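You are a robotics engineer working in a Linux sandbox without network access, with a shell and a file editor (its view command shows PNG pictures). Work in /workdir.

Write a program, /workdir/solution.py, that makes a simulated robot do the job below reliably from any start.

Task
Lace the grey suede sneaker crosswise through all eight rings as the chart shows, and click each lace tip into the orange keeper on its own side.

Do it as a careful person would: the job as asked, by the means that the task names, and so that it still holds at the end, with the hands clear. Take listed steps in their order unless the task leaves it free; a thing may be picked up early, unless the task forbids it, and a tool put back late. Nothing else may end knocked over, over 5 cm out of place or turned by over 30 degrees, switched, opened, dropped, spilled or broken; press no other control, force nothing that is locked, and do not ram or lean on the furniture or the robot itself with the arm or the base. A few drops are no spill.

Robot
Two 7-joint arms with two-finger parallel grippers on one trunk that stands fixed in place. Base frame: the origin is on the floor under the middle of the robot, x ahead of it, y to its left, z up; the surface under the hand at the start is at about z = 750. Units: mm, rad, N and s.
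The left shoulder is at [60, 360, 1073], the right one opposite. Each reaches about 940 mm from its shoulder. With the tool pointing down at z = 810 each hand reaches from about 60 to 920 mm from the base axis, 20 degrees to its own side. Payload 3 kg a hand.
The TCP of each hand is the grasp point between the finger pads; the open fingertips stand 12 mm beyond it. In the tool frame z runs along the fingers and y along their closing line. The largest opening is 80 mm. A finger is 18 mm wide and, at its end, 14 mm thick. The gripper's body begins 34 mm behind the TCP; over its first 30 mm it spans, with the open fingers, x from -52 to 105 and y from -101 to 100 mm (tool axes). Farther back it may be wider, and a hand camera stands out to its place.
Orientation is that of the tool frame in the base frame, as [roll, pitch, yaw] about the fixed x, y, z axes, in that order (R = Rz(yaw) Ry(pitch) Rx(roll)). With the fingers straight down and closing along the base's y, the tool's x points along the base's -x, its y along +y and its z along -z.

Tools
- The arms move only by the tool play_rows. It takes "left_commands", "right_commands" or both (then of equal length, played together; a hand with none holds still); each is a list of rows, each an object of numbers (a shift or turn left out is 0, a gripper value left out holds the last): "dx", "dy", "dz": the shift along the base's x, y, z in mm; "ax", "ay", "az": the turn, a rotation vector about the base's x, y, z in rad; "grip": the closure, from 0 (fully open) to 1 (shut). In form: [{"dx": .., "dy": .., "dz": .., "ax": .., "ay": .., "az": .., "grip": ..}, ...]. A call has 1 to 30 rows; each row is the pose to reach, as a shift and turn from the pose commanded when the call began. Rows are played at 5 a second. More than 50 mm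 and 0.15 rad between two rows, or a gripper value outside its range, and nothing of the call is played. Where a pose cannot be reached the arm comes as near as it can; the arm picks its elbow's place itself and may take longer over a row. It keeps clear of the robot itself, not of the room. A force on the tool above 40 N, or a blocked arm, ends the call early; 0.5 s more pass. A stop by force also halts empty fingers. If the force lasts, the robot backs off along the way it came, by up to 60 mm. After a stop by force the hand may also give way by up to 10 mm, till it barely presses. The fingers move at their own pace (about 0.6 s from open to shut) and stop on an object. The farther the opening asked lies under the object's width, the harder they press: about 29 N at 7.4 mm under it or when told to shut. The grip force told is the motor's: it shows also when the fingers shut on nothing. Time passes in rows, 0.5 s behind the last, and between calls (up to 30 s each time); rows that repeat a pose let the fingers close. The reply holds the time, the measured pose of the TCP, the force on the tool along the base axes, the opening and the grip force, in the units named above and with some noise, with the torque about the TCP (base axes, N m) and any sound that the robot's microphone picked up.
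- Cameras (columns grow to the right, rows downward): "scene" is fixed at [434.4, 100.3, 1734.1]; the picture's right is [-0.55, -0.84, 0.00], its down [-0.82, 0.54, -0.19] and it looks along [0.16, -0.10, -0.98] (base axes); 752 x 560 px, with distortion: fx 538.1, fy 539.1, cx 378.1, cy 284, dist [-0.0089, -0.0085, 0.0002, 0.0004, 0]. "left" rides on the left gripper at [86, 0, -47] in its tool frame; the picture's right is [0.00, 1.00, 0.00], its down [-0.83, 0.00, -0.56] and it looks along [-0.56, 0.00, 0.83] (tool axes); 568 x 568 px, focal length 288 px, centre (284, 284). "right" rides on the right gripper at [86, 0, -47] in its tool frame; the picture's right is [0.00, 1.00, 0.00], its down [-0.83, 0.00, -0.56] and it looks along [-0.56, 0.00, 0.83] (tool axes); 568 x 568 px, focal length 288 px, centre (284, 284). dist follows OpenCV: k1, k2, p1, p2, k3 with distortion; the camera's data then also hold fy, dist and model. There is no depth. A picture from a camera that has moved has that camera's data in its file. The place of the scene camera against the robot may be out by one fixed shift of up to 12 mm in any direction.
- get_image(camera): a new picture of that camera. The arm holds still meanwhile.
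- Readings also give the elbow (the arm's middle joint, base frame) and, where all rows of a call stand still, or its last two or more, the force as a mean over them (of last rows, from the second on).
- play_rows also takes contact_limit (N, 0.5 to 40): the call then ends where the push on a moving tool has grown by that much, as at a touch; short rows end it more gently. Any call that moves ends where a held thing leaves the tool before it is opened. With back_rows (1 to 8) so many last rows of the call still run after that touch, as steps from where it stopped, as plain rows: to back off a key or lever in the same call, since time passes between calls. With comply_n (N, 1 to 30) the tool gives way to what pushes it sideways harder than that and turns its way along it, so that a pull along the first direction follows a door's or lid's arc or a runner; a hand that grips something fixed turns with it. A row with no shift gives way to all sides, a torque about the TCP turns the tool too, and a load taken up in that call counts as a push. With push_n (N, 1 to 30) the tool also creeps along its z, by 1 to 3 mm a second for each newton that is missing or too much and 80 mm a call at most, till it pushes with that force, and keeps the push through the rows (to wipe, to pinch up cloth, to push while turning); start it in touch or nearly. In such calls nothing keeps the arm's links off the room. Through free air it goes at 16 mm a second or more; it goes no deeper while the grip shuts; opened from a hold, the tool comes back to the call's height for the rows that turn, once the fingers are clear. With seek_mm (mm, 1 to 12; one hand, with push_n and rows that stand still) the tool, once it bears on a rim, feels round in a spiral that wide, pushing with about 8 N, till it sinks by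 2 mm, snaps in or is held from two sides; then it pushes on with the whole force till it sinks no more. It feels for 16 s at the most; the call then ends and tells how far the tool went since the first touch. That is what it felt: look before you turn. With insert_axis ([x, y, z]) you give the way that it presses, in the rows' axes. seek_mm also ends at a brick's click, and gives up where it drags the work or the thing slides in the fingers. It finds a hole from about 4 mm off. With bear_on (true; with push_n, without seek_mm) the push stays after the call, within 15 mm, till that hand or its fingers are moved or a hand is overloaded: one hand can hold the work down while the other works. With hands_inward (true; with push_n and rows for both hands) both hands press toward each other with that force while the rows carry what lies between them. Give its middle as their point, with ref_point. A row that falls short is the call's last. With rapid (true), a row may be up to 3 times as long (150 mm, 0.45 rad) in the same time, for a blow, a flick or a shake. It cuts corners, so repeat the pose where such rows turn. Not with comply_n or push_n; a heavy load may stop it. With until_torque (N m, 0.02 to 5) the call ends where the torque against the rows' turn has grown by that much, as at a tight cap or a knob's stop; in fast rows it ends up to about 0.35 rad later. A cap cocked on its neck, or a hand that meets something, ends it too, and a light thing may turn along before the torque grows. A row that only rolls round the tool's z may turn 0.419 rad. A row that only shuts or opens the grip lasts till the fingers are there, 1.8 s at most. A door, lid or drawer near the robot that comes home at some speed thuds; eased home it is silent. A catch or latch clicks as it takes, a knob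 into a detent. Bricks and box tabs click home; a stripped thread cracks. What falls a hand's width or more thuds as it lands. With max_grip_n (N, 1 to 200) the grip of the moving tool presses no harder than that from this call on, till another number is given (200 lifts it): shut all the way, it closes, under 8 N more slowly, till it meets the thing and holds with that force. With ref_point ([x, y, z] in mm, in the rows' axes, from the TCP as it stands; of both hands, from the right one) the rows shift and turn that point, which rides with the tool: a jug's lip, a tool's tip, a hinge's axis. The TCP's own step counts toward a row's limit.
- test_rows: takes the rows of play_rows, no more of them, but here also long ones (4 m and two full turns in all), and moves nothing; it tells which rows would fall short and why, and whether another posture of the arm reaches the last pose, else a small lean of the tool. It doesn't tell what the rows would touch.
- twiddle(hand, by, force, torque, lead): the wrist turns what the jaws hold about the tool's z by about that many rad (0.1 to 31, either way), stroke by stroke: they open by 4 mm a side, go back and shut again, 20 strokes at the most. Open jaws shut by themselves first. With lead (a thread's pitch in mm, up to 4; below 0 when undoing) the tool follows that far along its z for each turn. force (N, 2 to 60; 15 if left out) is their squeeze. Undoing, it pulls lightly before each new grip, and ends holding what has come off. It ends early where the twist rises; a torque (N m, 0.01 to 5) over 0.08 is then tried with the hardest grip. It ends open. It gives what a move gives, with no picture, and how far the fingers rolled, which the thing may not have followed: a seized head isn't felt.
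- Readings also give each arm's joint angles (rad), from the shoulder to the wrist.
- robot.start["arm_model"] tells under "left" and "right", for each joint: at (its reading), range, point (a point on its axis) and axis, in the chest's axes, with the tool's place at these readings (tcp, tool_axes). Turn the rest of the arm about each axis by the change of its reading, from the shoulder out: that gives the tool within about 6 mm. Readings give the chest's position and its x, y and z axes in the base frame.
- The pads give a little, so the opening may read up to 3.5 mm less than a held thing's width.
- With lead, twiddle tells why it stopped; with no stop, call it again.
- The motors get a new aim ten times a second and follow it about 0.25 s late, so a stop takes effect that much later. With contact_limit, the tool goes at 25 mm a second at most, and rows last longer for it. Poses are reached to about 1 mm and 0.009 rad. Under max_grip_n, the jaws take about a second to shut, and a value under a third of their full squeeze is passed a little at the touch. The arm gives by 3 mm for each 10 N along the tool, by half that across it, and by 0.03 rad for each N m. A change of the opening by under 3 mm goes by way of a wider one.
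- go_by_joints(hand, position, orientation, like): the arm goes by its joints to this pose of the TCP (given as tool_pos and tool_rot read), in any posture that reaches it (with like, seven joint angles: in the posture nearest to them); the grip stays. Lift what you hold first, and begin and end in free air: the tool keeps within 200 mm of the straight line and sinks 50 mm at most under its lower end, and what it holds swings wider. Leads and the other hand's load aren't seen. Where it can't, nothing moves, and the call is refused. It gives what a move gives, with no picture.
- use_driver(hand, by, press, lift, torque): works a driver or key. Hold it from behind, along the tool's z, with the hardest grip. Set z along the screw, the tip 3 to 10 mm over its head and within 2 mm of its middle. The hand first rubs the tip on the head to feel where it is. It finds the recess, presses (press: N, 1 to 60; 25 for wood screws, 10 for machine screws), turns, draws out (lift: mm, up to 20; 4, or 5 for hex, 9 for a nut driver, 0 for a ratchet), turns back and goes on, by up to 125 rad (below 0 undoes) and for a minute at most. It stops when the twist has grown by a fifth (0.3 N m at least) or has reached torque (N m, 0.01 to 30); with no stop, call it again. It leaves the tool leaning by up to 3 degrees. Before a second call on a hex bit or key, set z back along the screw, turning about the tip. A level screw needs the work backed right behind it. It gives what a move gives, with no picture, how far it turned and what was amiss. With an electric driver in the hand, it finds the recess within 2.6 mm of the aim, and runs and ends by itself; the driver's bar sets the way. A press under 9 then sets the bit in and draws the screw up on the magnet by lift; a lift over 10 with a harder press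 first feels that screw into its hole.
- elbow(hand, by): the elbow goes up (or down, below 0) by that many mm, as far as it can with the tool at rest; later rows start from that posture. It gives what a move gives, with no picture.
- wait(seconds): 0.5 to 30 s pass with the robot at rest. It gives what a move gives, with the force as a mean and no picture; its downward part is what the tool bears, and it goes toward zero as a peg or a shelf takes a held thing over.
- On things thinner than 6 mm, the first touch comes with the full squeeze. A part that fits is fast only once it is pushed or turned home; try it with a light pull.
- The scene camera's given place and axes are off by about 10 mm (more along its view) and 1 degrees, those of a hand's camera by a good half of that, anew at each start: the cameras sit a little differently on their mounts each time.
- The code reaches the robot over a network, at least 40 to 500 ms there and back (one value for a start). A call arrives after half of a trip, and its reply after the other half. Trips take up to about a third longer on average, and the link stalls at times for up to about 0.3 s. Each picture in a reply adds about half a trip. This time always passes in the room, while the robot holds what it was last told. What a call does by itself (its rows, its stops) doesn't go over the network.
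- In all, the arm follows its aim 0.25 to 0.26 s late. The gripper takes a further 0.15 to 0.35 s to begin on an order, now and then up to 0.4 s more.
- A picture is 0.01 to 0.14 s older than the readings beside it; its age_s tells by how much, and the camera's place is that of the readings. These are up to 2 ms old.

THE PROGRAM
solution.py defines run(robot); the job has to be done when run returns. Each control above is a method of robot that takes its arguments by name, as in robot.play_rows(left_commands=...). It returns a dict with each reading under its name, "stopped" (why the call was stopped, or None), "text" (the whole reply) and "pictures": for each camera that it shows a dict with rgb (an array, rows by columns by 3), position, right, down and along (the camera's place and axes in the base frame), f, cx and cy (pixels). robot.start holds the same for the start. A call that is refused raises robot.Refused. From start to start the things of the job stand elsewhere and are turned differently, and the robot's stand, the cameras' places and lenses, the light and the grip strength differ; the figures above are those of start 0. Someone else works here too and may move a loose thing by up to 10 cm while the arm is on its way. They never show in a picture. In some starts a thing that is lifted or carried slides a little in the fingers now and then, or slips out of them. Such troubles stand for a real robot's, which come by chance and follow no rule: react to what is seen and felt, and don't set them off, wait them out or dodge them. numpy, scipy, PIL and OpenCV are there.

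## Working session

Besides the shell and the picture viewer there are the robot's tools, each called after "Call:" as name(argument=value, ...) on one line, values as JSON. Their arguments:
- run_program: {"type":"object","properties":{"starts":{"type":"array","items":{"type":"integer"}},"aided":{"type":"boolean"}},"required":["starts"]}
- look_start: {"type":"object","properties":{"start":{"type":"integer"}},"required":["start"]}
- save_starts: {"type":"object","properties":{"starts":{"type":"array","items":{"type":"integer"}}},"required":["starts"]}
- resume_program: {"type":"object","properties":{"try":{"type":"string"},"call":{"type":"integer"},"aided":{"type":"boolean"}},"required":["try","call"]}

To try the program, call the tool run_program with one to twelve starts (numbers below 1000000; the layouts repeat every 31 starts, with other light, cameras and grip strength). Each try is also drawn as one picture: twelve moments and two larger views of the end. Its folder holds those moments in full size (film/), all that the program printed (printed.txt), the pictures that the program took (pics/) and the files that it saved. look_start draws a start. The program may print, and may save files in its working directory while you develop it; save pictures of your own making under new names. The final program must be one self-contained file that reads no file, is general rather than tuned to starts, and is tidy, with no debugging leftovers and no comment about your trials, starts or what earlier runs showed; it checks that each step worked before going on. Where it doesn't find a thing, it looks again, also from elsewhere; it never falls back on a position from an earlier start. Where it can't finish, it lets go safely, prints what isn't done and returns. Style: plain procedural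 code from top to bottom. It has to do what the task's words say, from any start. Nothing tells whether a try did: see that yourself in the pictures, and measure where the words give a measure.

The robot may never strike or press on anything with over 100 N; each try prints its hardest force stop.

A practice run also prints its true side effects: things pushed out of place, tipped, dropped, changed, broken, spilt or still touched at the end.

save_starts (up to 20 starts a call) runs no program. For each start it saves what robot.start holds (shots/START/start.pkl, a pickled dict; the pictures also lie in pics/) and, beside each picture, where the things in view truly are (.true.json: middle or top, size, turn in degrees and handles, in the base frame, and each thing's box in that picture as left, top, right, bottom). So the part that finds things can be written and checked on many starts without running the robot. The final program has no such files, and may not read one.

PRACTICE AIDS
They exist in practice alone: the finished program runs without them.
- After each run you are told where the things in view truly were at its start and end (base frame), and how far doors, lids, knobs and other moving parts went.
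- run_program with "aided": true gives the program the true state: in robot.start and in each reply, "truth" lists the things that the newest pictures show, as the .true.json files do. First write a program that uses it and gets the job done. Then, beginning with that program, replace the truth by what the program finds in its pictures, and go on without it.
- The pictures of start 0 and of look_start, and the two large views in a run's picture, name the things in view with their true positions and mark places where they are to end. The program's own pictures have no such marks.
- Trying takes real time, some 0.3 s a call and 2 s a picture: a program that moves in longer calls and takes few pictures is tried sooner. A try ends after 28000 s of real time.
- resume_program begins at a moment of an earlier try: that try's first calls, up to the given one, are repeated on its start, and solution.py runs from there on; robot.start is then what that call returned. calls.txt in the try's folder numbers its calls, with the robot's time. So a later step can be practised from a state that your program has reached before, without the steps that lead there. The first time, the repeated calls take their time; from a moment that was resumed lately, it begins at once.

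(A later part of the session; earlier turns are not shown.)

```bash
cd /workdir && cat p3.py spy.py mk.sh brief.py pics.py off.py
```

```text
# ---------------------------------------------------------------- the job

def next_step(job, end):
    """Look at this end's tip and do the next thing that its place calls for."""
    tip = find_tip(job, end)
    last = job.ends[-end.home].laced
    if end.entered and lies_in_ring(tip, end.rings + 1, -end.side):
        return draw_out(job, end, upright=last and end.rings == 3)
    if end.entered and -end.side * tip.rear[1] > ROWS[0, 1]:
        count_ring(end, 1)
    end.entered = False
    upright = last and end.rings == 4
    grasp = plan_rear_grasp(job, tip, upright)
    if grasp is None:
        return shift_tip(job, end, upright)
    if end.rings == 4 and not upright:
        parking = free_spot(job, row_point(4, end.side), free_length(end) - 50, upright=True)
    grip_tip(job, tip, *grasp)
    if end.rings == 0 or end.laced:
        position, axes = pose(job)
        travel(job, (brought_in_reach(job, np.r_[position[:2] - 50 * level(position)[:2] * end.laced, 150.0], axes), axes), step=12)
    else:
        draw_slack(job, end)
    end.laced = end.rings == 4
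    if end.laced and upright:
        click_in(job, end)
    elif end.laced:
        lay_down(job, end, parking, run_in=60)
    elif upright:
        raise Trouble("the lace has missed its last ring")
    else:
        put_through(job, end)


def let_go(job, end):
    """After a mishap: lay down a tip that is still held, or note where it has fallen, and rise clear."""
    job.reading = listen(job, job.robot.wait(seconds=1))
    if job.held is not None and has_tip(job):
        try:
            spot = free_spot(job, row_point(end.rings, end.side), 190, backward=job.held.axis[0] < 0)
            lay_down(job, end, spot, run_in=70)
        except (Trouble, job.robot.Refused) as trouble:
            print(f"The tip could not be laid down: {trouble}.")
    if job.held is not None:
        release(job, end, 14)
        if not end.entered:
            below = np.r_[end.tip.middle[:2], shoe_height(end.tip.middle) + TIP_RADIUS]
            end.tip = make_tip(below + TIP_LENGTH / 2 * level(end.tip.axis), level(end.tip.axis))
    set_opening(job, 14)
    position, axes = pose(job)
    travel(job, (brought_in_reach(job, position - 30 * axes[:, 2], axes), axes), step=8, may_stop=True)


def unfinished_end(job):
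    """The left end is laced first; then the right end is laced and clicked in, and the left one last."""
    left, right = job.ends[1], job.ends[-1]
    return left if not left.laced else right if not right.clicked else left if not left.clicked else None


def lace_shoe(job):
    job.ends = job.ends or {side: SimpleNamespace(home=side, side=side, rings=0, entered=False, laced=False, clicked=False,
                                      tip=make_tip(np.array([-158.0, side * 135, TIP_RADIUS]), -HEEL)) for side in (1, -1)}
    mishaps = 0
    for _ in range(70):
        end = unfinished_end(job)
        if end is None or mishaps > MISHAPS:
            break
        try:
            next_step(job, end)
            if unfinished_end(job) is None:
                check_keeper(job)
        except (Trouble, job.robot.Refused) as trouble:
            print(f"Trying again: {trouble}.")
            mishaps += 1
            try:
                let_go(job, end)
                measure_shoe(job)
            except (Trouble, job.robot.Refused) as trouble:
                print(f"While recovering: {trouble}.")


MISHAPS = 4
def run(robot):
    job = begin(robot)
    calibrate(job)
    lace_shoe(job)
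    park(job, job.hand)
    _print([(e.rings, e.clicked) for e in job.ends.values()])


# ======================= development logging =======================
import inspect, pickle, traceback, time
np.set_printoptions(precision=1, suppress=True, linewidth=220)
LOG = open('log.txt', 'w')
DEV = SimpleNamespace(n=0, job=None)
_print = print
def print(*a):
    _print(*a, file=LOG, flush=True)
def state():
    j = DEV.job
    def tp(t): return None if t is None else (t.nose.tolist(), t.axis.tolist())
    return dict(hand=j.hand, shoulder=j.shoulder.tolist(), origin=j.origin.tolist(), axes=j.axes.tolist(), mount=j.mount.tolist(), held=tp(j.held), travel_height=j.travel_height,
                ends={s: {k: (tp(v) if k == 'tip' else (v.item() if isinstance(v, np.generic) else v)) for k, v in vars(e).items()} for s, e in getattr(j, 'ends', {}).items()})
def restore(robot, st):
    def tp(t): return None if t is None else make_tip(np.array(t[0]), np.array(t[1]))
    job = SimpleNamespace(robot=robot, reading=robot.wait(seconds=0.5), hand=st['hand'], held=tp(st['held']), heard='', travel_height=st.get('travel_height', 165.), **{k: np.array(st[k]) for k in ('shoulder', 'origin', 'axes', 'mount')})
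    job.ends = {s: SimpleNamespace(**{k: (tp(v) if k == 'tip' else v) for k, v in e.items()}) for s, e in st['ends'].items()}
    return job
STATES = open('states.txt', 'w')
class Spy:
    def __init__(s, robot): s.r = robot; s.start = robot.start; s.Refused = robot.Refused
    def __getattr__(s, name):
        def call(**kw):
            names = []
            f = inspect.currentframe().f_back
            while f and f.f_code.co_name != 'run':
                if 'job' in f.f_locals: DEV.job = f.f_locals['job']
                if f.f_code.co_name not in ('play', 'travel', 'look', '<listcomp>', 'main', 'hop', 'next_step', 'lace_shoe'): names.append(f.f_code.co_name)
                f = f.f_back
            if DEV.job: _print(DEV.n, repr(state()), file=STATES, flush=True)
            r = getattr(s.r, name)(**kw); DEV.n += 1; j = DEV.job
            tag = '<'.join(names[:3])
            if name == 'get_image':
                tr = [((j.axes.T @ (np.array(t['centre']) - j.origin)).round().tolist(), t.get('tilt')) for t in r.get('truth') or [] if 'tip' in t['name']] if j else ''
                print(DEV.n, 'PIC', tag, tr)
            elif j and j.hand + '_tool_pos' in r:
                h = j.hand; p, R = pose(SimpleNamespace(**{**vars(j), 'reading': r}))
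                extra = [l for l in r['text'].split('\n') if l and not l.startswith(('left', 'right', 'chest', 'clock'))]
                print(DEV.n, 't%.0f' % r['clock'], tag, 'p', p, 'az %.0f' % np.degrees(np.arctan2(R[1, 0], R[0, 0])), 'F', j.axes.T @ r[h + '_force'], 'w', r[h + '_grip_width'], 'q7 %.2f' % r[h + '_joint angles'][6], r['stopped'] or '', extra or '')
            return r
        return call
_settle = settle
def settle(job, position, axes, point=np.zeros(3), tolerance=0.7):
    _settle(job, position, axes, point, tolerance); p, R = pose(job)
    print('   settled', p + R @ point - position - axes @ point, np.degrees(Rotation.from_matrix(R @ axes.T).as_rotvec()))
_find_tip = find_tip
def find_tip(job, end):
    t = _find_tip(job, end); print('   TIP', end.home, 'rings', end.rings, 'nose', t.nose, 'mid', t.middle, 'axis', (t.axis * 100).round(), 'len %.1f' % t.length); return t
_grip_tip = grip_tip
def grip_tip(job, *a, **k):
    _grip_tip(job, *a, **k); print('   HELD', job.held.nose, (job.held.axis * 100).round())
def run(robot):
    try: main(Spy(robot))
    except Exception:
        _print(traceback.format_exc()[-120:]); print(traceback.format_exc())
    _print('calls', DEV.n, 'cpu %.0f' % time.process_time())
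_draw_slack = draw_slack
def draw_slack(job, end, *a):
    r = _draw_slack(job, end, *a); p, R = pose(job)
    print('   DRAWN', end.rings, 'len %.0f' % np.linalg.norm(p + R @ job.held.rear - row_point(end.rings, end.side)))
    return r
#!/bin/bash
# mk.sh xfile [run call]
cd /workdir
{ cat p1.py p2.py; [ -f p3.py ] && sed 's/^def run(robot)/def main(robot)/' p3.py; 
if [ -n "$2" ]; then echo; echo "ST = $(python3 -c "
from off import *
st=states('runs/$2'); print(repr(st[max(k for k in st if k<=$3)]))")"; fi
[ "$1" != "-" ] && cat $1; cat spy.py; } > solution.py
python3 -c "import ast;ast.parse(open('solution.py').read())"
import sys,re
run=sys.argv[1]; lo=int(sys.argv[2]) if len(sys.argv)>2 else 0; hi=int(sys.argv[3]) if len(sys.argv)>3 else 9999; full=len(sys.argv)>4
n=0; truth=''
for l in open(f'runs/{run}/log.txt'):
    l=re.sub(r'\s+',' ',l.strip()).replace('[ ','[').replace(' ]',']')
    m=re.match(r'(\d+) (\S+) (.*)',l)
    if m: n=int(m[1])
    if not lo<=n<=hi or l.startswith(('settled','File','~','^','Traceback','draw ')): continue
    if m and m[2]=='PIC':
        truth=l[l.find('['):].replace('.0','').replace(', ',' ')
        if full: print(n,'PIC',truth)
        continue
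    if m:
        f=re.search(r'F \[(.*?)\]',l); F=max(abs(float(x)) for x in f[1].split())
        if not(full and 'settle<' not in l or F>2.2 or 'stopped' in l or 'heard' in l): continue
        l=re.sub(r'<lace_step|<find_tip|<grip_tip|<draw_slack| q7 \S+','',l); l=re.sub(r'stopped in row (\d+) \(\w+ hand\): (.{22}).*',r'STOP\1 \2',l)
        print(l[:150])
    elif not full and l.startswith(('HELD',)): pass
    else: print(n,re.sub(r' mid \[.*?\]','',l)[:110], truth if l.startswith('TIP') and '-t' in sys.argv else '')
import sys
from off import *
# pics.py run cols scale crop n n n
run='runs/'+sys.argv[1]; cols=int(sys.argv[2]); sc=float(sys.argv[3]); crop=sys.argv[4]
ims=[]
for n in map(int,sys.argv[5:]):
    im=cv2.imread(pic_file(run,n))
    if crop!='-': a=list(map(int,crop.split(','))); im=im[a[1]:a[3],a[0]:a[2]]
    im=(255*(im/255.)**0.7).astype(np.uint8)
    im=cv2.resize(im,None,fx=sc,fy=sc,interpolation=cv2.INTER_CUBIC if sc>1 else cv2.INTER_AREA); cv2.putText(im,str(n),(4,18),0,.6,(0,255,255),2); ims.append(im)
h=max(i.shape[0] for i in ims); w=max(i.shape[1] for i in ims)
out=np.zeros((h*-(-len(ims)//cols),w*cols,3),np.uint8)
for k,i in enumerate(ims): out[k//cols*h:k//cols*h+i.shape[0],k%cols*w:k%cols*w+i.shape[1]]=i
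cv2.imwrite('/tmp/m.png',out)
"""offline helpers: load the program and the pictures of a run"""
import json,glob,ast,sys,cv2,numpy as np
exec(open('/workdir/p1.py').read()+open('/workdir/p2.py').read())
np.set_printoptions(precision=1,suppress=True,linewidth=200)
def states(run):
    return {int(l.split(' ',1)[0]):ast.literal_eval(l.split(' ',1)[1].replace('np.True_','True').replace('np.False_','False')) for l in open(f'{run}/states.txt')}
def job_at(run,n):
    st=states(run); st=st[max(k for k in st if k<=n)]
    tp=lambda t: None if t is None else make_tip(np.array(t[0]),np.array(t[1]))
    job=SimpleNamespace(hand=st['hand'],held=tp(st['held']),travel_height=165.,**{k:np.array(st[k]) for k in('shoulder','origin','axes','mount')})
    job.ends={s:SimpleNamespace(**{k:(tp(v) if k=='tip' else v) for k,v in e.items()}) for s,e in st['ends'].items()}
    return job
def pic_file(run,n):
    ns=[int(l.split()[0]) for l in open(f'{run}/log.txt') if ' PIC ' in l[:10]]
    fs=sorted(f for f in glob.glob(f'{run}/pics/*.png') if not f.split('/')[-1].startswith('000'))
    return fs[ns.index(n)]
def view_at(run,n):
    job=job_at(run,n-1); f=pic_file(run,n); p=json.load(open(f[:-3]+'json')); p['rgb']=cv2.imread(f)[:,:,::-1]
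    v=remounted(as_view(job,p),job.mount); v.rgb=p['rgb']; return v
```

```bash
cd /workdir && ls runs | tail -20; ls runs/016_start7 runs/016_start12; python3 brief.py 016_start7 | tail -n +30 | cut -c1-170
```

```text
010_start7
011_start0
011_start21
011_start25
011_start7
012_start0
012_start21
012_start7
012_start9
013_start7
014_start7
015_start9
016_start0
016_start12
016_start17
016_start21
016_start25
016_start3
016_start7
016_start9
runs/016_start12:
calls.txt
film.png
log.txt
printed.txt
solution.py
states.txt

runs/016_start7:
calls.txt
film.png
log.txt
printed.txt
solution.py
states.txt
184 shoe [0.3 -0.1 0.] -0.02 0.3 
186 hold [-0.9 -0.1 0.9] -0.15419847328244274 cost 0.1 
196 TIP 1 rings 2 nose [-48. -45. 96.7] axis [17. -98. 2.] len 35.5 
214 TIP 1 rings 3 nose [-72.5 -230.4 3.2] axis [-6. -100. 1.] len 35.2 
224 t442 draw_slack p [-70. -122.8 492.6] az -94 F [-0.1 0.1 -1.5] w 4.1 STOP18 the force on the tool 
224 DRAWN 3 len 395 
228 shoe [0.2 0.4 0.] -0.00 0.4 
230 hold [0.2 0.1 0.8] 0.8823757763975155 cost 0.0 
232 t457 put_through p [-42.5 -6.6 115.3] az 86 F [-0.8 0.2 1.4] w 4.1 STOP8 the force on the tool 
235 shoe [-0.2 0.3 0.] 0.01 0.4 
237 hold [0.2 0. 0.] 0.7673611111111112 cost 0.0 
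239 t468 put_through p [-42. -7.7 115.7] az 83 F [0.5 0.8 3.2] w 4.1 STOP9 the force on the tool 
242 shoe [-0.1 0.3 0.] 0.00 0.3 
244 hold [-0.1 -0. -0.1] 1.1006944444444444 cost 0.0 
246 t478 put_through p [-44.3 -7.1 114.4] az 83 F [-0.2 1.2 2.9] w 4.1 STOP9 the force on the tool 
247 Trying again: the tip does not go through the ring. 
259 shoe [-0. -0.2 0.] 0.06 0.3 
263 TIP 1 rings 3 nose [-69.6 -242.4 2.8] axis [-11. -99. 1.] len 35.3 
272 t541 draw_slack p [-65.4 -123. 493.9] az -96 F [0.3 0.5 -1.5] w 4.7 STOP18 the force on the tool 
272 DRAWN 3 len 395 
276 shoe [0. 0.3 0.] 0.03 0.3 
278 hold [2.3 0.5 3.5] 1.1453488372093024 cost 1.6 
280 t556 put_through p [-43.9 -10. 114.6] az 87 F [0. -0.4 1.9] w 4.7 STOP8 the force on the tool 
283 shoe [-0. 0.4 0.] 0.02 0.4 
285 hold [0.3 0.1 0.9] 0.80843653250774 cost 0.1 
287 t566 put_through p [-44.2 -9.7 114.8] az 85 F [-0.1 0. 1.6] w 4.7 STOP9 the force on the tool 
290 shoe [0. 0.3 0.] 0.01 0.3 
292 hold [0.1 0. -0.1] 0.8090062111801242 cost 0.0 
294 t577 put_through p [-44.8 -8.9 114.3] az 87 F [-0.3 1.2 1.6] w 4.7 STOP8 the force on the tool 
295 Trying again: the tip does not go through the ring. 
307 shoe [0. -0.1 0.] 0.06 0.2 
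311 TIP 1 rings 3 nose [-69.5 -240.2 2.7] axis [-11. -99. 0.] len 35.2 
315 t615 grip_tip p [-66.9 -208.2 12.9] az -96 F [-0.5 -0.2 3.2] w 4.7
316 t616 grip_tip p [-67. -208.2 12.9] az -96 F [-0.1 -0.2 2.6] w 4.7
321 t641 draw_slack p [-66.6 -123.5 492.8] az -96 F [0.9 0.2 -2.7] w 4.7 STOP18 the force on the tool 
321 DRAWN 3 len 395 
325 shoe [-0. 0.5 0.] 0.01 0.5 
327 hold [0.6 0.2 2.9] 0.8588588588588588 cost 0.6 
329 t657 put_through p [-38.1 -6.9 114.1] az 80 F [-2.7 -0.3 1.5] w 4.8
330 t658 settle<settle<put_through p [-38.1 -6.9 114.1] az 80 F [-2.9 -0.8 3.9] w 4.7
331 t659 settle<settle<put_through p [-38.2 -7. 114.1] az 80 F [-5.3 -1.7 8.9] w 4.7
332 t660 settle<settle<put_through p [-38. -6.8 114.1] az 80 F [-9.2 -2.4 10.2] w 4.8
333 t661 settle<settle<put_through p [-37.6 -6.7 114.] az 80 F [-12.9 -4.3 15.6] w 4.8
334 t662 put_through p [-36.4 -6. 114.] az 80 F [-1.2 -0.7 3.2] w 4.7 STOP2 the force on the tool 
335 t663 put_through p [-37. -6.7 114.3] az 80 F [1.4 2.4 4.5] w 4.7
338 shoe [1.6 1.6 0.] 0.06 2.3 
340 hold [1.4 0.2 0.9] 0.6360123647604328 cost 0.3 
342 t673 put_through p [-40.8 -8. 113.3] az 84 F [0. 0.6 -0.1] w 4.7 STOP9 the force on the tool 
345 shoe [-0. -0.2 -0.] -0.01 0.2 
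347 hold [0.7 0.1 -0.7] 0.9870078740157481 cost 0.1 
349 t683 put_through p [-44.9 -9.8 114.2] az 87 F [0.5 -0.2 2.7] w 4.7 STOP7 the force on the tool 
350 Trying again: the tip does not go through the ring. 
362 shoe [-0.2 -0.6 0.] 0.05 0.7 
366 TIP 1 rings 3 nose [-70.1 -241.1 3.] axis [-10. -99. -1.] len 35.0 
375 t746 draw_slack p [-66.7 -124.2 493.3] az -96 F [0.9 0.2 -1.7] w 5.1 STOP19 the force on the tool 
375 DRAWN 3 len 396 
379 shoe [-0.1 -0.1 0.] -0.02 0.1 
381 hold [2.5 0.6 4.4] 0.8951486697965572 cost 2.2 
383 t761 put_through p [-40.9 -9.4 112.9] az 84 F [-0.1 -0.5 1.5] w 5.1 STOP9 the force on the tool 
386 shoe [-0.1 0. 0.] -0.02 0.2 
388 hold [0.6 0.1 1.5] 1.3055555555555556 cost 0.2 
390 t772 put_through p [-42. -9.4 112.7] az 86 F [-0.2 0.5 -0.2] w 5.1 STOP8 the force on the tool 
393 shoe [0.1 -0.1 0.] 0.00 0.2 
395 hold [0.4 0.1 0.1] 0.962241653418124 cost 0.0 
397 t782 put_through p [-44.2 -10.1 113.3] az 87 F [0.2 -0.1 0.7] w 5.1 STOP8 the force on the tool 
398 Trying again: the tip does not go through the ring. 
404 t800 lay_down<let_go p [-87.9 -214.8 14.5] az -102 F [-0.4 -0.1 -0.6] w 5.1 STOP5 the force on the tool 
410 shoe [-0.3 -0.6 0.] -0.00 0.6 
```

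View /workdir/start0/pics/000_scene.png

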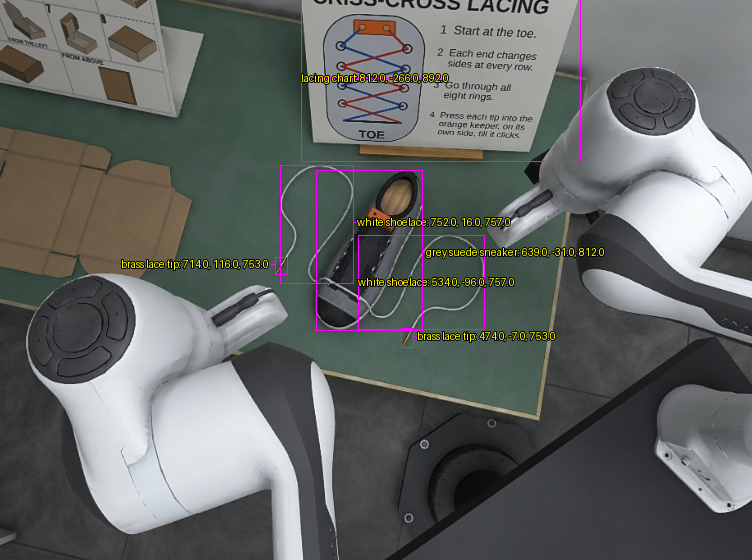

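```bash
cd /workdir && for s in 9 21 17 25; do echo "== $s"; python3 brief.py 016_start$s | grep -v " shoe \| hold " | cut -c1-140 | awk 'NR<=60'; done
```

```text
== 9
21 TIP 1 rings 0 nose [-157.5 134.6 2.5] axis [-100. -0. 1.] len 35.6 
45 TIP 1 rings 0 nose [-98.3 -44.3 81.] axis [26. -95. 19.] len 35.6 
62 TIP 1 rings 1 nose [-190.8 -127.9 2.6] axis [-67. -74. 0.] len 35.4 
73 t138 draw_slack p [-95.9 -121.2 615.8] az -130 F [-0.2 -0.1 -2.1] w 3.8 STOP20 the force on the tool 
73 DRAWN 1 len 534 
90 TIP 1 rings 1 nose [-73.2 44.4 87.8] axis [22. 98. 3.] len 35.8 
115 TIP 1 rings 2 nose [-67.4 157.8 -0.7] axis [-14. 99. -0.] len 36.2 
125 t243 draw_slack p [-69.8 120. 554.6] az 99 F [-0. 0.4 -1.8] w 3.8 STOP18 the force on the tool 
125 DRAWN 2 len 461 
133 t259 put_through p [-66.6 7.9 113.9] az -82 F [0.6 0.4 0.] w 3.8 STOP10 the force on the tool 
140 t271 put_through p [-63.1 6.7 112.9] az -80 F [-0.5 1.1 3.] w 3.8
142 t273 put_through p [-61.7 5.9 111.7] az -80 F [-0.4 -0.2 1.1] w 3.8 STOP4 the force on the tool 
148 Trying again: the tip has slid in the fingers. 
164 TIP 1 rings 2 nose [-99.9 256.1 1.7] axis [4. 100. 0.] len 36.0 
175 t352 draw_slack p [-93.8 121.8 555.6] az 89 F [-0.4 0.4 -2.8] w 3.8 STOP19 the force on the tool 
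175 DRAWN 2 len 464 
190 TIP 1 rings 2 nose [-48.4 -46.6 94.2] axis [14. -98. -13.] len 34.5 
208 TIP 1 rings 3 nose [-53.4 -211.8 2.4] axis [-10. -99. 1.] len 35.5 
219 t442 draw_slack p [-53.7 -122.6 494.2] az -96 F [-0.6 0.3 -2.] w 3.8 STOP19 the force on the tool 
219 DRAWN 3 len 395 
227 t459 put_through p [-37.1 -6. 114.8] az 82 F [-0.1 -0.3 0.] w 3.8 STOP10 the force on the tool 
234 t469 put_through p [-41.3 -6.5 114.9] az 85 F [-0.2 -0.1 1.7] w 3.8 STOP9 the force on the tool 
241 t480 put_through p [-42.8 -7.7 113.9] az 85 F [-0.3 -0.3 2.5] w 3.8 STOP8 the force on the tool 
242 Trying again: the tip does not go through the ring. 
258 TIP 1 rings 3 nose [-73.6 -254.4 2.7] axis [-19. -98. 1.] len 35.3 
267 t548 draw_slack p [-69.7 -124.3 491.1] az -101 F [0.4 0.3 -1.5] w 4.1 STOP18 the force on the tool 
267 DRAWN 3 len 393 
275 t564 put_through p [-38.1 -6.7 113.7] az 82 F [-0. 0.7 -0.2] w 4.1 STOP10 the force on the tool 
284 t577 put_through p [-37.3 -5.1 113.8] az 80 F [-1. 2.6 2.6] w 4.1 STOP3 the force on the tool 
285 t578 put_through p [-37.3 -6.6 114.] az 80 F [-2.3 3. 3.4] w 4.1
292 t589 put_through p [-39.2 -8.8 114.4] az 82 F [-0.2 -1.1 0.2] w 4.1 STOP10 the force on the tool 
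293 Trying again: the tip does not go through the ring. 
299 t609 lay_down<let_go p [-69.6 -218.5 14.3] az -96 F [-0.2 0.7 0.9] w 4.1 STOP5 the force on the tool 
309 TIP 1 rings 3 nose [-72.4 -253.3 3.3] axis [-14. -99. 2.] len 35.4 
314 t630 grip_tip p [-69.3 -219.8 12.4] az -98 F [-0.1 -0.3 0.1] w 4.7 STOP1 the held thing left th
320 t657 draw_slack p [-71.3 -122.6 492.2] az -98 F [0.1 -1.1 -2.5] w 4.7 STOP19 the force on the tool 
320 DRAWN 3 len 395 
328 t673 put_through p [-41.5 -6.3 111.8] az 87 F [-1.6 0.5 1.8] w 4.7 STOP8 the force on the tool 
335 t684 put_through p [-40.3 -9.2 112.2] az 87 F [-2. -1. 1.7] w 4.7 STOP8 the force on the tool 
342 t695 put_through p [-40.7 -5.7 112.7] az 86 F [0.9 0.2 -0.7] w 4.7 STOP9 the force on the tool 
343 Trying again: the tip does not go through the ring. 
359 TIP 1 rings 3 nose [-74.1 -254.3 2.7] axis [-9. -100. 2.] len 35.3 
369 t762 draw_slack p [-72.8 -122.4 493.6] az -95 F [-0.4 -0.3 -2.5] w 4.0 STOP18 the force on the tool 
369 DRAWN 3 len 395 
377 t778 put_through p [-40.2 -7.5 112.9] az 84 F [-0.8 -0.5 -0.6] w 4.0 STOP10 the force on the tool 
384 t789 put_through p [-36.9 -7.3 114.4] az 81 F [0.5 -0.2 0.9] w 4.0 STOP10 the force on the tool 
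391 t800 put_through p [-41.1 -7.3 114.7] az 83 F [-0.6 -0.5 1.2] w 4.0 STOP9 the force on the tool 
392 Trying again: the tip does not go through the ring. 
== 21
21 TIP 1 rings 0 nose [-156.8 135.2 1.4] axis [-100. 0. 1.] len 35.6 
44 TIP 1 rings 0 nose [-98.4 -42.8 81.] axis [28. -94. 19.] len 35.6 
61 TIP 1 rings 1 nose [-101.2 -205.5 2.6] axis [6. -100. 0.] len 34.7 
72 t153 draw_slack p [-96.2 -120.6 620.2] az -91 F [-0.2 -0.2 -2.] w 4.2 STOP23 the force on the tool 
72 DRAWN 1 len 538 
82 t176 put_through p [-85.2 4.5 98.8] az 80 F [0.1 0.3 0.5] w 4.2 STOP6 the force on the tool 
92 t194 put_through p [-85.7 1.6 98.5] az 80 F [-0.6 0.7 0.6] w 4.2 STOP5 the force on the tool 
109 TIP 1 rings 1 nose [-74.1 40.2 88.5] axis [20. 97. 11.] len 35.7 
127 TIP 1 rings 2 nose [-72.1 157.7 -0.7] axis [-14. 82. -55.] len 32.1 
140 t286 lay_down<shift_tip p [-76.6 215.8 15.] az 90 F [1.3 0.5 1.1] w 4.4 STOP5 the force on the tool 
146 TIP 1 rings 2 nose [-75.6 231.1 1.3] axis [1. 100. 0.] len 35.9 
158 t336 draw_slack p [-81.8 123. 555.8] az 90 F [0.4 -0.5 -1.8] w 4.0 STOP19 the force on the tool 
158 DRAWN 2 len 464 
174 TIP 1 rings 2 nose [-47.6 -45.6 94.8] axis [19. -98. -6.] len 35.5 
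191 TIP 1 rings 3 nose [-87.2 -206.7 2.] axis [-19. -98. 1.] len 35.1 
200 t432 draw_slack p [-84.1 -121.8 491.1] az -102 F [0.5 0.8 -1.9] w 4.5 STOP19 the force on the tool 
200 DRAWN 3 len 394 
209 t452 settle<settle<put_through p [-36.7 -6.4 113.6] az 79 F [-0.7 -0. 2.5] w 4.5
210 t453 settle<settle<put_through p [-37.7 -5.9 113.4] az 80 F [1.2 -1.3 3.4] w 4.5
211 t454 put_through p [-37.8 -5.5 113.2] az 80 F [-3.1 1.5 3.2] w 4.5 STOP2 the force on the tool 
212 t455 put_through p [-37.8 -5.5 113.2] az 80 F [-2.9 1. 2.8] w 4.5
226 TIP 1 rings 3 nose [-19.9 42.8 99.8] axis [24. 96. -15.] len 34.9 
243 TIP 1 rings 4 nose [-23.7 165.5 2.2] axis [-1. 100. -1.] len 35.3 
254 t546 draw_slack p [-42.9 121.3 426.1] az 90 F [-0.6 0.1 -2.3] w 4.1 STOP18 the force on the tool 
254 DRAWN 4 len 324 
288 TIP -1 rings 0 nose [-104.3 360.3 0.6] axis [38. 90. 20.] len 24.5 
298 Trying again: the fingers missed the tip. 
315 TIP -1 rings 0 nose [-106.5 356. -1.3] axis [37. 93. 4.] len 20.2 
324 t691 grip_tip<shift_tip p [-114.3 333.2 12.] az 68 F [-0.5 0.2 -0.3] w 0.9 STOP1 the force on the tool 
325 Trying again: the fingers missed the tip. 
342 TIP -1 rings 0 nose [-106.4 356.5 -0.5] axis [37. 92. 15.] len 20.7 
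351 Trying again: the fingers missed the tip. 
391 TIP -1 rings 0 nose [-104.7 360. -0.6] axis [37. 92. 12.] len 24.0 
399 Trying again: the fingers missed the tip. 
439 TIP -1 rings 0 nose [-104.8 360.4 -0.9] axis [37. 92. 14.] len 24.5 
446 t940 grip_tip<shift_tip p [-111.9 342.6 12.9] az 68 F [-1.2 -0.1 2.3] w 12.3 ['stops so far: 1, the hardest at 40 N']
447 t941 grip_tip<shift_tip p [-111. 342.7 12.7] az 68 F [1.8 0.4 2.3] w 0.1 ['stops so far: 1, the hardest at 40 N']
448 Trying again: the fingers missed the tip. 
449 t944 let_go p [-111.2 342.6 12.7] az 68 F [2.3 0.4 2.7] w 0.1 ['stops so far: 1, the hardest at 40 N']
450 t946 set_opening<let_go p [-111.3 342.4 12.7] az 68 F [3.1 -0.6 2.5] w 13.3 ['stops so far: 1, the hardest at 40 N']
== 17
21 TIP 1 rings 0 nose [-157. 134.9 1.7] axis [-100. 0. 0.] len 35.6 
26 t38 grip_tip p [-124.3 134.3 12.7] az 156 F [-0.6 -0.2 1.1] w 21.0 STOP3 the force on the tool 
44 TIP 1 rings 0 nose [-96.3 -47.4 79.9] axis [31. -95. 7.] len 34.9 
62 TIP 1 rings 1 nose [-192. -125.9 3.] axis [-47. -88. 0.] len 35.5 
66 t108 grip_tip p [-177.2 -96.6 12.6] az -118 F [-0.6 -0.3 3.6] w 4.6 ['stops so far: 1, the hardest at 40 N']
67 t109 grip_tip p [-177.2 -96.6 12.6] az -118 F [-0. 0.4 3.3] w 3.8 ['stops so far: 1, the hardest at 40 N']
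72 t140 draw_slack p [-95.7 -120.9 615.] az -119 F [0.4 0.5 -1.6] w 3.8 STOP21 the force on the tool 
72 DRAWN 1 len 535 
91 TIP 1 rings 1 nose [-73.7 44.4 88.6] axis [19. 98. 6.] len 36.1 
108 TIP 1 rings 2 nose [-82. 156.6 3.6] axis [-4. 99. 10.] len 37.3 
118 t236 draw_slack p [-82.9 123. 556.3] az 92 F [0.8 -1.3 -2.2] w 4.0 STOP19 the force on the tool 
118 DRAWN 2 len 463 
134 TIP 1 rings 2 nose [-47.4 -45.7 95.6] axis [22. -97. -9.] len 35.0 
151 TIP 1 rings 3 nose [-88.7 -206. 3.1] axis [-20. -98. 1.] len 35.3 
162 t330 draw_slack p [-86. -121.9 492.4] az -103 F [0.4 0.5 -1.3] w 3.9 STOP19 the force on the tool 
162 DRAWN 3 len 395 
172 t350 put_through p [-33.9 6.2 114.4] az 80 F [-0.7 -0.4 -0.4] w 3.9 STOP8 the force on the tool 
180 t363 put_through p [-35.9 -8.3 116.4] az 79 F [-3.3 0.7 2.9] w 4.0 ['stops so far: 1, the hardest at 40 N']
181 t364 settle<settle<put_through p [-35.8 -8.2 116.3] az 80 F [-3.9 0.6 3.4] w 4.0 ['stops so far: 1, the hardest at 40 N']
182 t365 settle<settle<put_through p [-35.7 -8.1 116.1] az 80 F [-4. 0.6 5.1] w 4.0 ['stops so far: 1, the hardest at 40 N']
183 t366 settle<settle<put_through p [-35.5 -8.2 115.9] az 80 F [-5. 2.3 5.6] w 4.0 ['stops so far: 1, the hardest at 40 N']
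184 t368 put_through p [-35.4 -7.9 115.8] az 80 F [-0.6 -0.3 1.2] w 3.9 STOP3 the force on the tool 
192 t380 put_through p [-37.8 -9.5 116.4] az 83 F [-0.4 -0.5 1.] w 3.9 STOP9 the force on the tool 
193 Trying again: the tip does not go through the ring. 
209 TIP 1 rings 3 nose [-139.8 -199.7 2.6] axis [-63. -78. 1.] len 35.5 
220 t449 draw_slack p [-93. -120.5 489.9] az -129 F [0.3 -0.5 -1.7] w 4.0 STOP17 the force on the tool 
220 DRAWN 3 len 393 
232 t472 put_through p [-33.3 12.6 116.4] az 79 F [0.2 -0.1 -0.2] w 4.0 STOP10 the force on the tool 
238 TIP 1 rings 3 nose [-21.1 44.4 101.1] axis [23. 97. -9.] len 35.8 
253 t506 set_opening<release<lay_down p [-26.4 165.2 12.5] az 90 F [-0.6 0.8 2.7] w 13.7 ['stops so far: 1, the hardest at 40 N']
258 TIP 1 rings 4 nose [-28.4 161.3 3.] axis [10. 100. 1.] len 35.6 
269 t546 draw_slack p [-39.3 120.3 428.3] az 85 F [0.7 0. -1.8] w 4.3 STOP18 the force on the tool 
269 DRAWN 4 len 325 
282 TIP -1 rings 0 nose [-163.3 -220.1 -0.1] axis [-92. 38. 6.] len 31.3 
287 t586 grip_tip<shift_tip p [-159.1 -221.9 13.2] az 157 F [0.3 0.3 0.8] w 12.3 STOP2 the force on the tool 
289 Trying again: the fingers missed the tip. 
298 TIP -1 rings 0 nose [-162.2 -220.7 -1.9] axis [-92. 38. 2.] len 30.8 
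303 t615 grip_tip<shift_tip p [-157.7 -222.7 13.] az 158 F [-0.3 -0.6 0.4] w 12.0 STOP2 the force on the tool 
305 Trying again: the fingers missed the tip. 
314 TIP -1 rings 0 nose [-162.6 -220.7 -1.5] axis [-93. 37. 1.] len 30.6 
320 t646 grip_tip<shift_tip p [-156.9 -223.1 12.6] az 158 F [0. -0.7 0.8] w 11.6 STOP3 the force on the tool 
322 Trying again: the fingers missed the tip. 
331 TIP -1 rings 0 nose [-162.4 -220.4 -1.6] axis [-92. 38. 6.] len 31.3 
337 t678 grip_tip<shift_tip p [-158. -223.3 12.9] az 158 F [-0.3 0.4 0.7] w 11.8 STOP3 the force on the tool 
339 Trying again: the fingers missed the tip. 
== 25
22 TIP 1 rings 0 nose [-157.1 135.2 2.6] axis [-100. -1. 1.] len 35.6 
28 t64 grip_tip<shift_tip p [-151.3 134.9 12.6] az 165 F [0.3 -0.4 0.4] w 17.4 STOP9 the force on the tool 
40 TIP 1 rings 0 nose [-290.3 125.9 3.7] axis [-100. 9. -2.] len 35.8 
53 t120 put_through p [-109.8 -5.6 88.8] az -80 F [0.6 -0.4 0.8] w 4.3 STOP8 the force on the tool 
62 t137 put_through p [-112.2 4.8 85.9] az -80 F [0.2 -0.6 0.1] w 4.3 STOP5 the force on the tool 
71 t154 put_through p [-112.2 4.2 87.2] az -80 F [0.7 0.8 1.2] w 4.3 STOP5 the force on the tool 
73 Trying again: the tip does not go through the ring. 
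80 t181 lay_down<let_go p [-254.2 124.6 14.6] az 174 F [0.6 -0.1 1.2] w 4.3 STOP5 the force on the tool 
90 TIP 1 rings 0 nose [-285.7 127.5 3.2] axis [-100. 10. 0.] len 35.1 
111 TIP 1 rings 0 nose [-100.7 -45.2 81.] axis [13. -98. 14.] len 35.6 
128 TIP 1 rings 1 nose [-100.6 -202.7 3.2] axis [15. -99. 1.] len 35.1 
131 t275 grip_tip p [-104.8 -169.8 13.3] az -81 F [0.1 -0.8 2.5] w 4.6
132 t277 grip_tip p [-104.8 -169.6 13.3] az -81 F [-1.4 -0.2 2.4] w 4.2
137 t309 draw_slack p [-89.9 -123.2 619.3] az -81 F [0.1 0.8 -2.8] w 4.2 STOP21 the force on the tool 
137 DRAWN 1 len 536 
152 TIP 1 rings 1 nose [-74. 43. 88.7] axis [19. 98. 5.] len 35.7 
169 TIP 1 rings 2 nose [-172.9 132.5 2.5] axis [-74. 67. 0.] len 35.7 
178 t406 draw_slack p [-92.3 116.8 559.1] az 126 F [-0.6 -1.2 -1.7] w 4.8 STOP21 the force on the tool 
178 DRAWN 2 len 467 
193 TIP 1 rings 2 nose [-48.2 -43.4 97.2] axis [19. -98. 5.] len 35.5 
210 TIP 1 rings 3 nose [-25.1 -158.1 2.6] axis [45. -90. 1.] len 35.4 
219 t503 draw_slack p [-38.4 -121.5 493.2] az -63 F [0.2 -0.2 -2.6] w 4.2 STOP19 the force on the tool 
219 DRAWN 3 len 394 
227 t520 put_through p [-42.1 -6.4 115.3] az 84 F [-0.7 -1.9 1.5] w 4.2 STOP9 the force on the tool 
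234 t533 put_through p [-41.5 -6.7 115.7] az 81 F [0.1 -0.3 1.4] w 4.2 STOP10 the force on the tool 
241 t545 put_through p [-42.5 -5.8 115.3] az 83 F [0.2 0.1 1.4] w 4.2 STOP10 the force on the tool 
242 Trying again: the tip does not go through the ring. 
248 t566 lay_down<let_go p [-68.3 -221.6 14.5] az -96 F [0.1 -0.5 0.2] w 4.2 STOP5 the force on the tool 
258 TIP 1 rings 3 nose [-71. -253. 2.6] axis [-11. -99. 0.] len 35.5 
268 t617 draw_slack p [-68. -122.5 492.6] az -96 F [0.4 0.2 -1.1] w 4.4 STOP19 the force on the tool 
268 DRAWN 3 len 394 
278 t638 put_through p [-37.1 -7.3 114.8] az 80 F [0.6 -0.4 1.4] w 4.4 STOP3 the force on the tool 
279 t639 put_through p [-37.7 -7.9 114.3] az 80 F [0.3 0.3 2.3] w 4.4
287 t653 put_through p [-37.4 -3.3 114.4] az 80 F [0.2 0.4 -0.2] w 4.4 STOP4 the force on the tool 
288 t654 put_through p [-38.4 -7.1 114.3] az 80 F [-0.8 1.8 2.7] w 4.4
295 t667 put_through p [-45. -10. 114.1] az 85 F [0.1 -0. 2.2] w 4.4 STOP9 the force on the tool 
296 Trying again: the tip does not go through the ring. 
316 TIP 1 rings 3 nose [-87.8 -288.4 2.8] axis [-45. -89. -0.] len 35.3 
326 t746 draw_slack p [-73. -124. 491.9] az -93 F [1.1 0.5 -2.4] w 4.1 STOP18 the force on the tool 
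326 DRAWN 3 len 395 
335 t765 settle<settle<put_through p [-37.7 -8.5 114.5] az 80 F [0.9 0.5 2.6] w 4.2
336 t766 put_through p [-37.8 -8.6 114.5] az 80 F [1. -1.3 0.7] w 4.2 STOP2 the force on the tool 
337 t767 put_through p [-37.3 -7.9 114.5] az 80 F [-0.2 -1.7 3.6] w 4.2
344 t780 put_through p [-40. -8. 113.7] az 80 F [-3. -0.6 2.3] w 4.2
345 t782 settle<settle<put_through p [-39.7 -7.6 113.8] az 80 F [-8. -3.9 5.6] w 4.2
346 t783 settle<settle<put_through p [-39.5 -7.4 113.7] az 80 F [-5.4 -1.7 3.5] w 4.2
347 t784 settle<settle<put_through p [-38.6 -7.3 113.7] az 80 F [-6.1 -2. 6.5] w 4.2
348 t785 settle<settle<put_through p [-38.6 -7.3 113.6] az 80 F [-6.8 -1.7 7.] w 4.1
349 t786 put_through p [-38.4 -7.5 113.7] az 80 F [0.3 -1.9 1.1] w 4.1 STOP2 the force on the tool 
350 t788 put_through p [-38.5 -7.3 113.7] az 80 F [-0.1 -0.4 3.9] w 4.1
357 t800 put_through p [-43.1 -8.6 112.7] az 83 F [-0.1 0. -0.2] w 4.1 STOP10 the force on the tool 
358 Trying again: the tip does not go through the ring. 
374 TIP 1 rings 3 nose [-95. -249.8 2.3] axis [-21. -98. -0.] len 35.4 
384 t872 draw_slack p [-88.2 -122.8 491.1] az -102 F [-0. 0.7 -1.1] w 4.3 STOP19 the force on the tool 
384 DRAWN 3 len 394 
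394 t894 put_through p [-34.1 6.9 115.2] az 80 F [-0.4 0.3 -1.] w 4.3 STOP9 the force on the tool 
409 TIP 1 rings 3 nose [-17.7 43.8 100.9] axis [29. 95. -13.] len 35.1 
411 Trying again: there is no free place on the table. 
```

```bash
cd /workdir && ls tmp pics | head -40; ls shots | head -40; cat start0/pics/000_scene.json; ls start0 start0/pics
```

```text
pics:

tmp:
a.png
b.png
c.png
cal.py
cal2.py
carve.py
chart.py
k0.txt
k25.txt
kbox.py
kik.py
m.py
m0.png
m1.png
occ.npy
ortho.py
p.py
t1.py
t2.py
tri.py
0
1
10
11
12
13
14
15
16
17
18
19
2
20
21
22
23
24
25
26
27
28
29
3
30
4
5
6
7
8
9
{"position": [434.4, 100.3, 1734.1], "right": [-0.5464, -0.8375, 0.0], "down": [-0.8222, 0.5364, -0.1907], "along": [0.1597, -0.1042, -0.9817], "f": 538.1, "cx": 378.1, "cy": 284.0, "fy": 539.1, "dist": [-0.0089, -0.0085, 0.0002, 0.0004, 0], "model": "radial", "age_s": 0.109}start0:
pics

start0/pics:
000_left.json
000_left.png
000_right.json
000_right.png
000_scene.json
000_scene.png
```

```bash
cd /workdir && python3 brief.py 016_start17 60 68 f | cut -c1-190; grep -n "^6[3-6] " runs/016_start17/log.txt | cut -c1-330; echo; python3 brief.py 016_start21 255 290 f | cut -c1-170; grep -n "40 N" runs/016_start21/log.txt | head -2 | cut -c1-300
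```

```text
60 PIC [([-183 -110 3] 90) ([-138 -136 3] 90)]
61 t99 tips_near p [-184.3 -78.9 99.] az -132 F [-0. 0.4 -0.3] w 13.7 ['stops so far: 1, the hardest at 40 N']
62 PIC [([-183 -110 3] 90) ([-138 -136 3] 90)]
62 TIP 1 rings 1 nose [-192. -125.9 3.] axis [-47. -88. 0.] len 35.5 
63 t102 grip_tip p [-175.9 -94.3 29.9] az -118 F [-0.8 -1. 0.2] w 13.7 ['stops so far: 1, the hardest at 40 N']
65 t105 grip_tip p [-177.1 -96.3 12.6] az -118 F [0.9 -0.3 1.3] w 13.7 ['stops so far: 1, the hardest at 40 N']
66 t108 grip_tip p [-177.2 -96.6 12.6] az -118 F [-0.6 -0.3 3.6] w 4.6 ['stops so far: 1, the hardest at 40 N']
67 t109 grip_tip p [-177.2 -96.6 12.6] az -118 F [-0. 0.4 3.3] w 3.8 ['stops so far: 1, the hardest at 40 N']
67 HELD [32.8 -0. 9.6] [100. -0. -0.] 
68 t116 draw_slack p [-174.6 -98.3 157.7] az -118 F [0.5 0.6 0.4] w 3.8 ['stops so far: 1, the hardest at 40 N']
73:63 t102 grip_tip<grip_tip p [-175.9  -94.3   29.9] az -118 F [-0.8 -1.   0.2] w 13.7 q7 1.26  ['stops so far: 1, the hardest at 40 N']
74:64 t103 settle<settle<grip_tip p [-177.   -96.9   27.3] az -118 F [ 0.8 -0.6 -0.1] w 13.7 q7 1.27  ['stops so far: 1, the hardest at 40 N']
76:65 t105 grip_tip<grip_tip p [-177.1  -96.3   12.6] az -118 F [ 0.9 -0.3  1.3] w 13.7 q7 1.25  ['stops so far: 1, the hardest at 40 N']
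77:66 t108 grip_tip<grip_tip p [-177.2  -96.6   12.6] az -118 F [-0.6 -0.3  3.6] w 4.6 q7 1.26  ['stops so far: 1, the hardest at 40 N']

255 t553 lay_down p [-96.3 187.8 83.7] az 93 F [-0.4 -0.1 -0.3] w 4.1
256 t557 lay_down p [-98.3 256. 23.7] az 93 F [-0.3 0.5 0.3] w 4.1
257 t558 lay_down p [-99.3 259.1 13.] az 93 F [-0.7 -0.5 0.7] w 4.1
258 t560 set_opening<release<lay_down p [-100.2 258.4 11.8] az 93 F [-0.7 -0.4 -0.1] w 14.1
259 t562 lay_down p [-99.2 258.1 45.1] az 93 F [0.6 -0.5 -0.7] w 14.1
260 t566 tips_near p [-115.9 -164.7 100.2] az 180 F [0.4 0.4 0.3] w 30.3
261 PIC [([-101 282 2] 90) ([-357 -187 2] 90)]
262 t569 tips_near p [-112.9 -104.4 99.8] az 179 F [0.3 0. -0.4] w 30.3
263 PIC [([-101 282 2] 90) ([-357 -187 2] 90)]
264 t572 view_keeper<measure_shoe p [-17.6 2. 218.] az 173 F [-0.9 1.1 -0.1] w 79.9
265 PIC [([-101 282 2] 90) ([-357 -187 2] 90)]
265 shoe [1.7 0.2 0.] -0.28 1.8 
266 t574 search_tips p [-89.4 -1.7 291.1] az 174 F [0.2 -0.8 0.2] w 79.9
267 PIC [([-104 282 2] 90) ([-358 -189 2] 90)]
268 t578 tips_near p [-137.9 254.1 97.9] az 82 F [-0.3 0.1 0.3] w 30.1
269 PIC [([-104 282 2] 90) ([-358 -189 2] 90)]
270 t580 tips_near p [-77.3 243.7 100.8] az 82 F [0.1 1.2 -1.1] w 30.1
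271 PIC [([-104 282 2] 90) ([-358 -189 2] 90)]
272 t584 tips_near p [-52.2 353.7 102.] az 21 F [-0.2 -0.4 -0.4] w 30.1
273 PIC [([-104 282 2] 90) ([-358 -189 2] 90)]
274 t586 tips_near p [-36.7 314.4 98.9] az 21 F [-0.7 -0.6 0.] w 30.1
275 PIC [([-104 282 2] 90) ([-358 -189 2] 90)]
276 t592 search_tips p [-87.4 -147.5 282.] az 167 F [0. -0.7 -0.3] w 80.0
277 t594 search_tips p [-90.2 -171.1 290.7] az 173 F [-0.5 0.4 0.3] w 80.0
278 PIC [([-104 282 2] 90) ([-358 -189 2] 90)]
279 t597 search_tips p [-89.7 170.3 289.7] az 173 F [-0. -0.8 0.4] w 80.0
280 PIC [([-104 282 2] 90) ([-358 -189 2] 90)]
281 t602 tips_near p [-253.1 119.2 100.4] az 62 F [0.7 0.5 -0.9] w 30.1
282 PIC [([-104 282 2] 90) ([-358 -189 2] 90)]
283 t604 tips_near p [-199.4 90.4 99.7] az 62 F [-0.5 -0.7 0.1] w 30.1
284 PIC [([-104 282 2] 90) ([-358 -189 2] 90)]
285 t608 tips_near p [-134.5 259.2 101.2] az 83 F [0.4 0. 0.1] w 30.1
286 PIC [([-104 282 2] 90) ([-358 -189 2] 90)]
287 t610 tips_near p [-77.9 252.3 99.8] az 83 F [-0. 0.6 0.7] w 30.1
288 PIC [([-104 282 2] 90) ([-358 -189 2] 90)]
288 TIP -1 rings 0 nose [-104.3 360.3 0.6] axis [38. 90. 20.] len 24.5 
289 t616 free_spot<shift_tip p [-75.7 -78.1 224.7] az -132 F [-0.1 -0.3 0.7] w 30.1
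290 t619 free_spot<shift_tip p [-74.6 -172.2 244.1] az -90 F [0. 0.5 -0.6] w 30.1
387:324 t691 grip_tip<grip_tip<shift_tip p [-114.3  333.2   12. ] az 68 F [-0.5  0.2 -0.3] w 0.9 q7 -2.23 stopped in row 1 (left hand): the force on the tool passed its limit at 40 N (the readings are from after the stop); the commanded pose is now the measured one ['stops so far: 1, the hardest at 
388:325 t692 grip_tip<grip_tip<shift_tip p [-114.1  332.8   12. ] az 68 F [ 0.2 -0.3  0.9] w 1.2 q7 -2.23  ['stops so far: 1, the hardest at 40 N']
```

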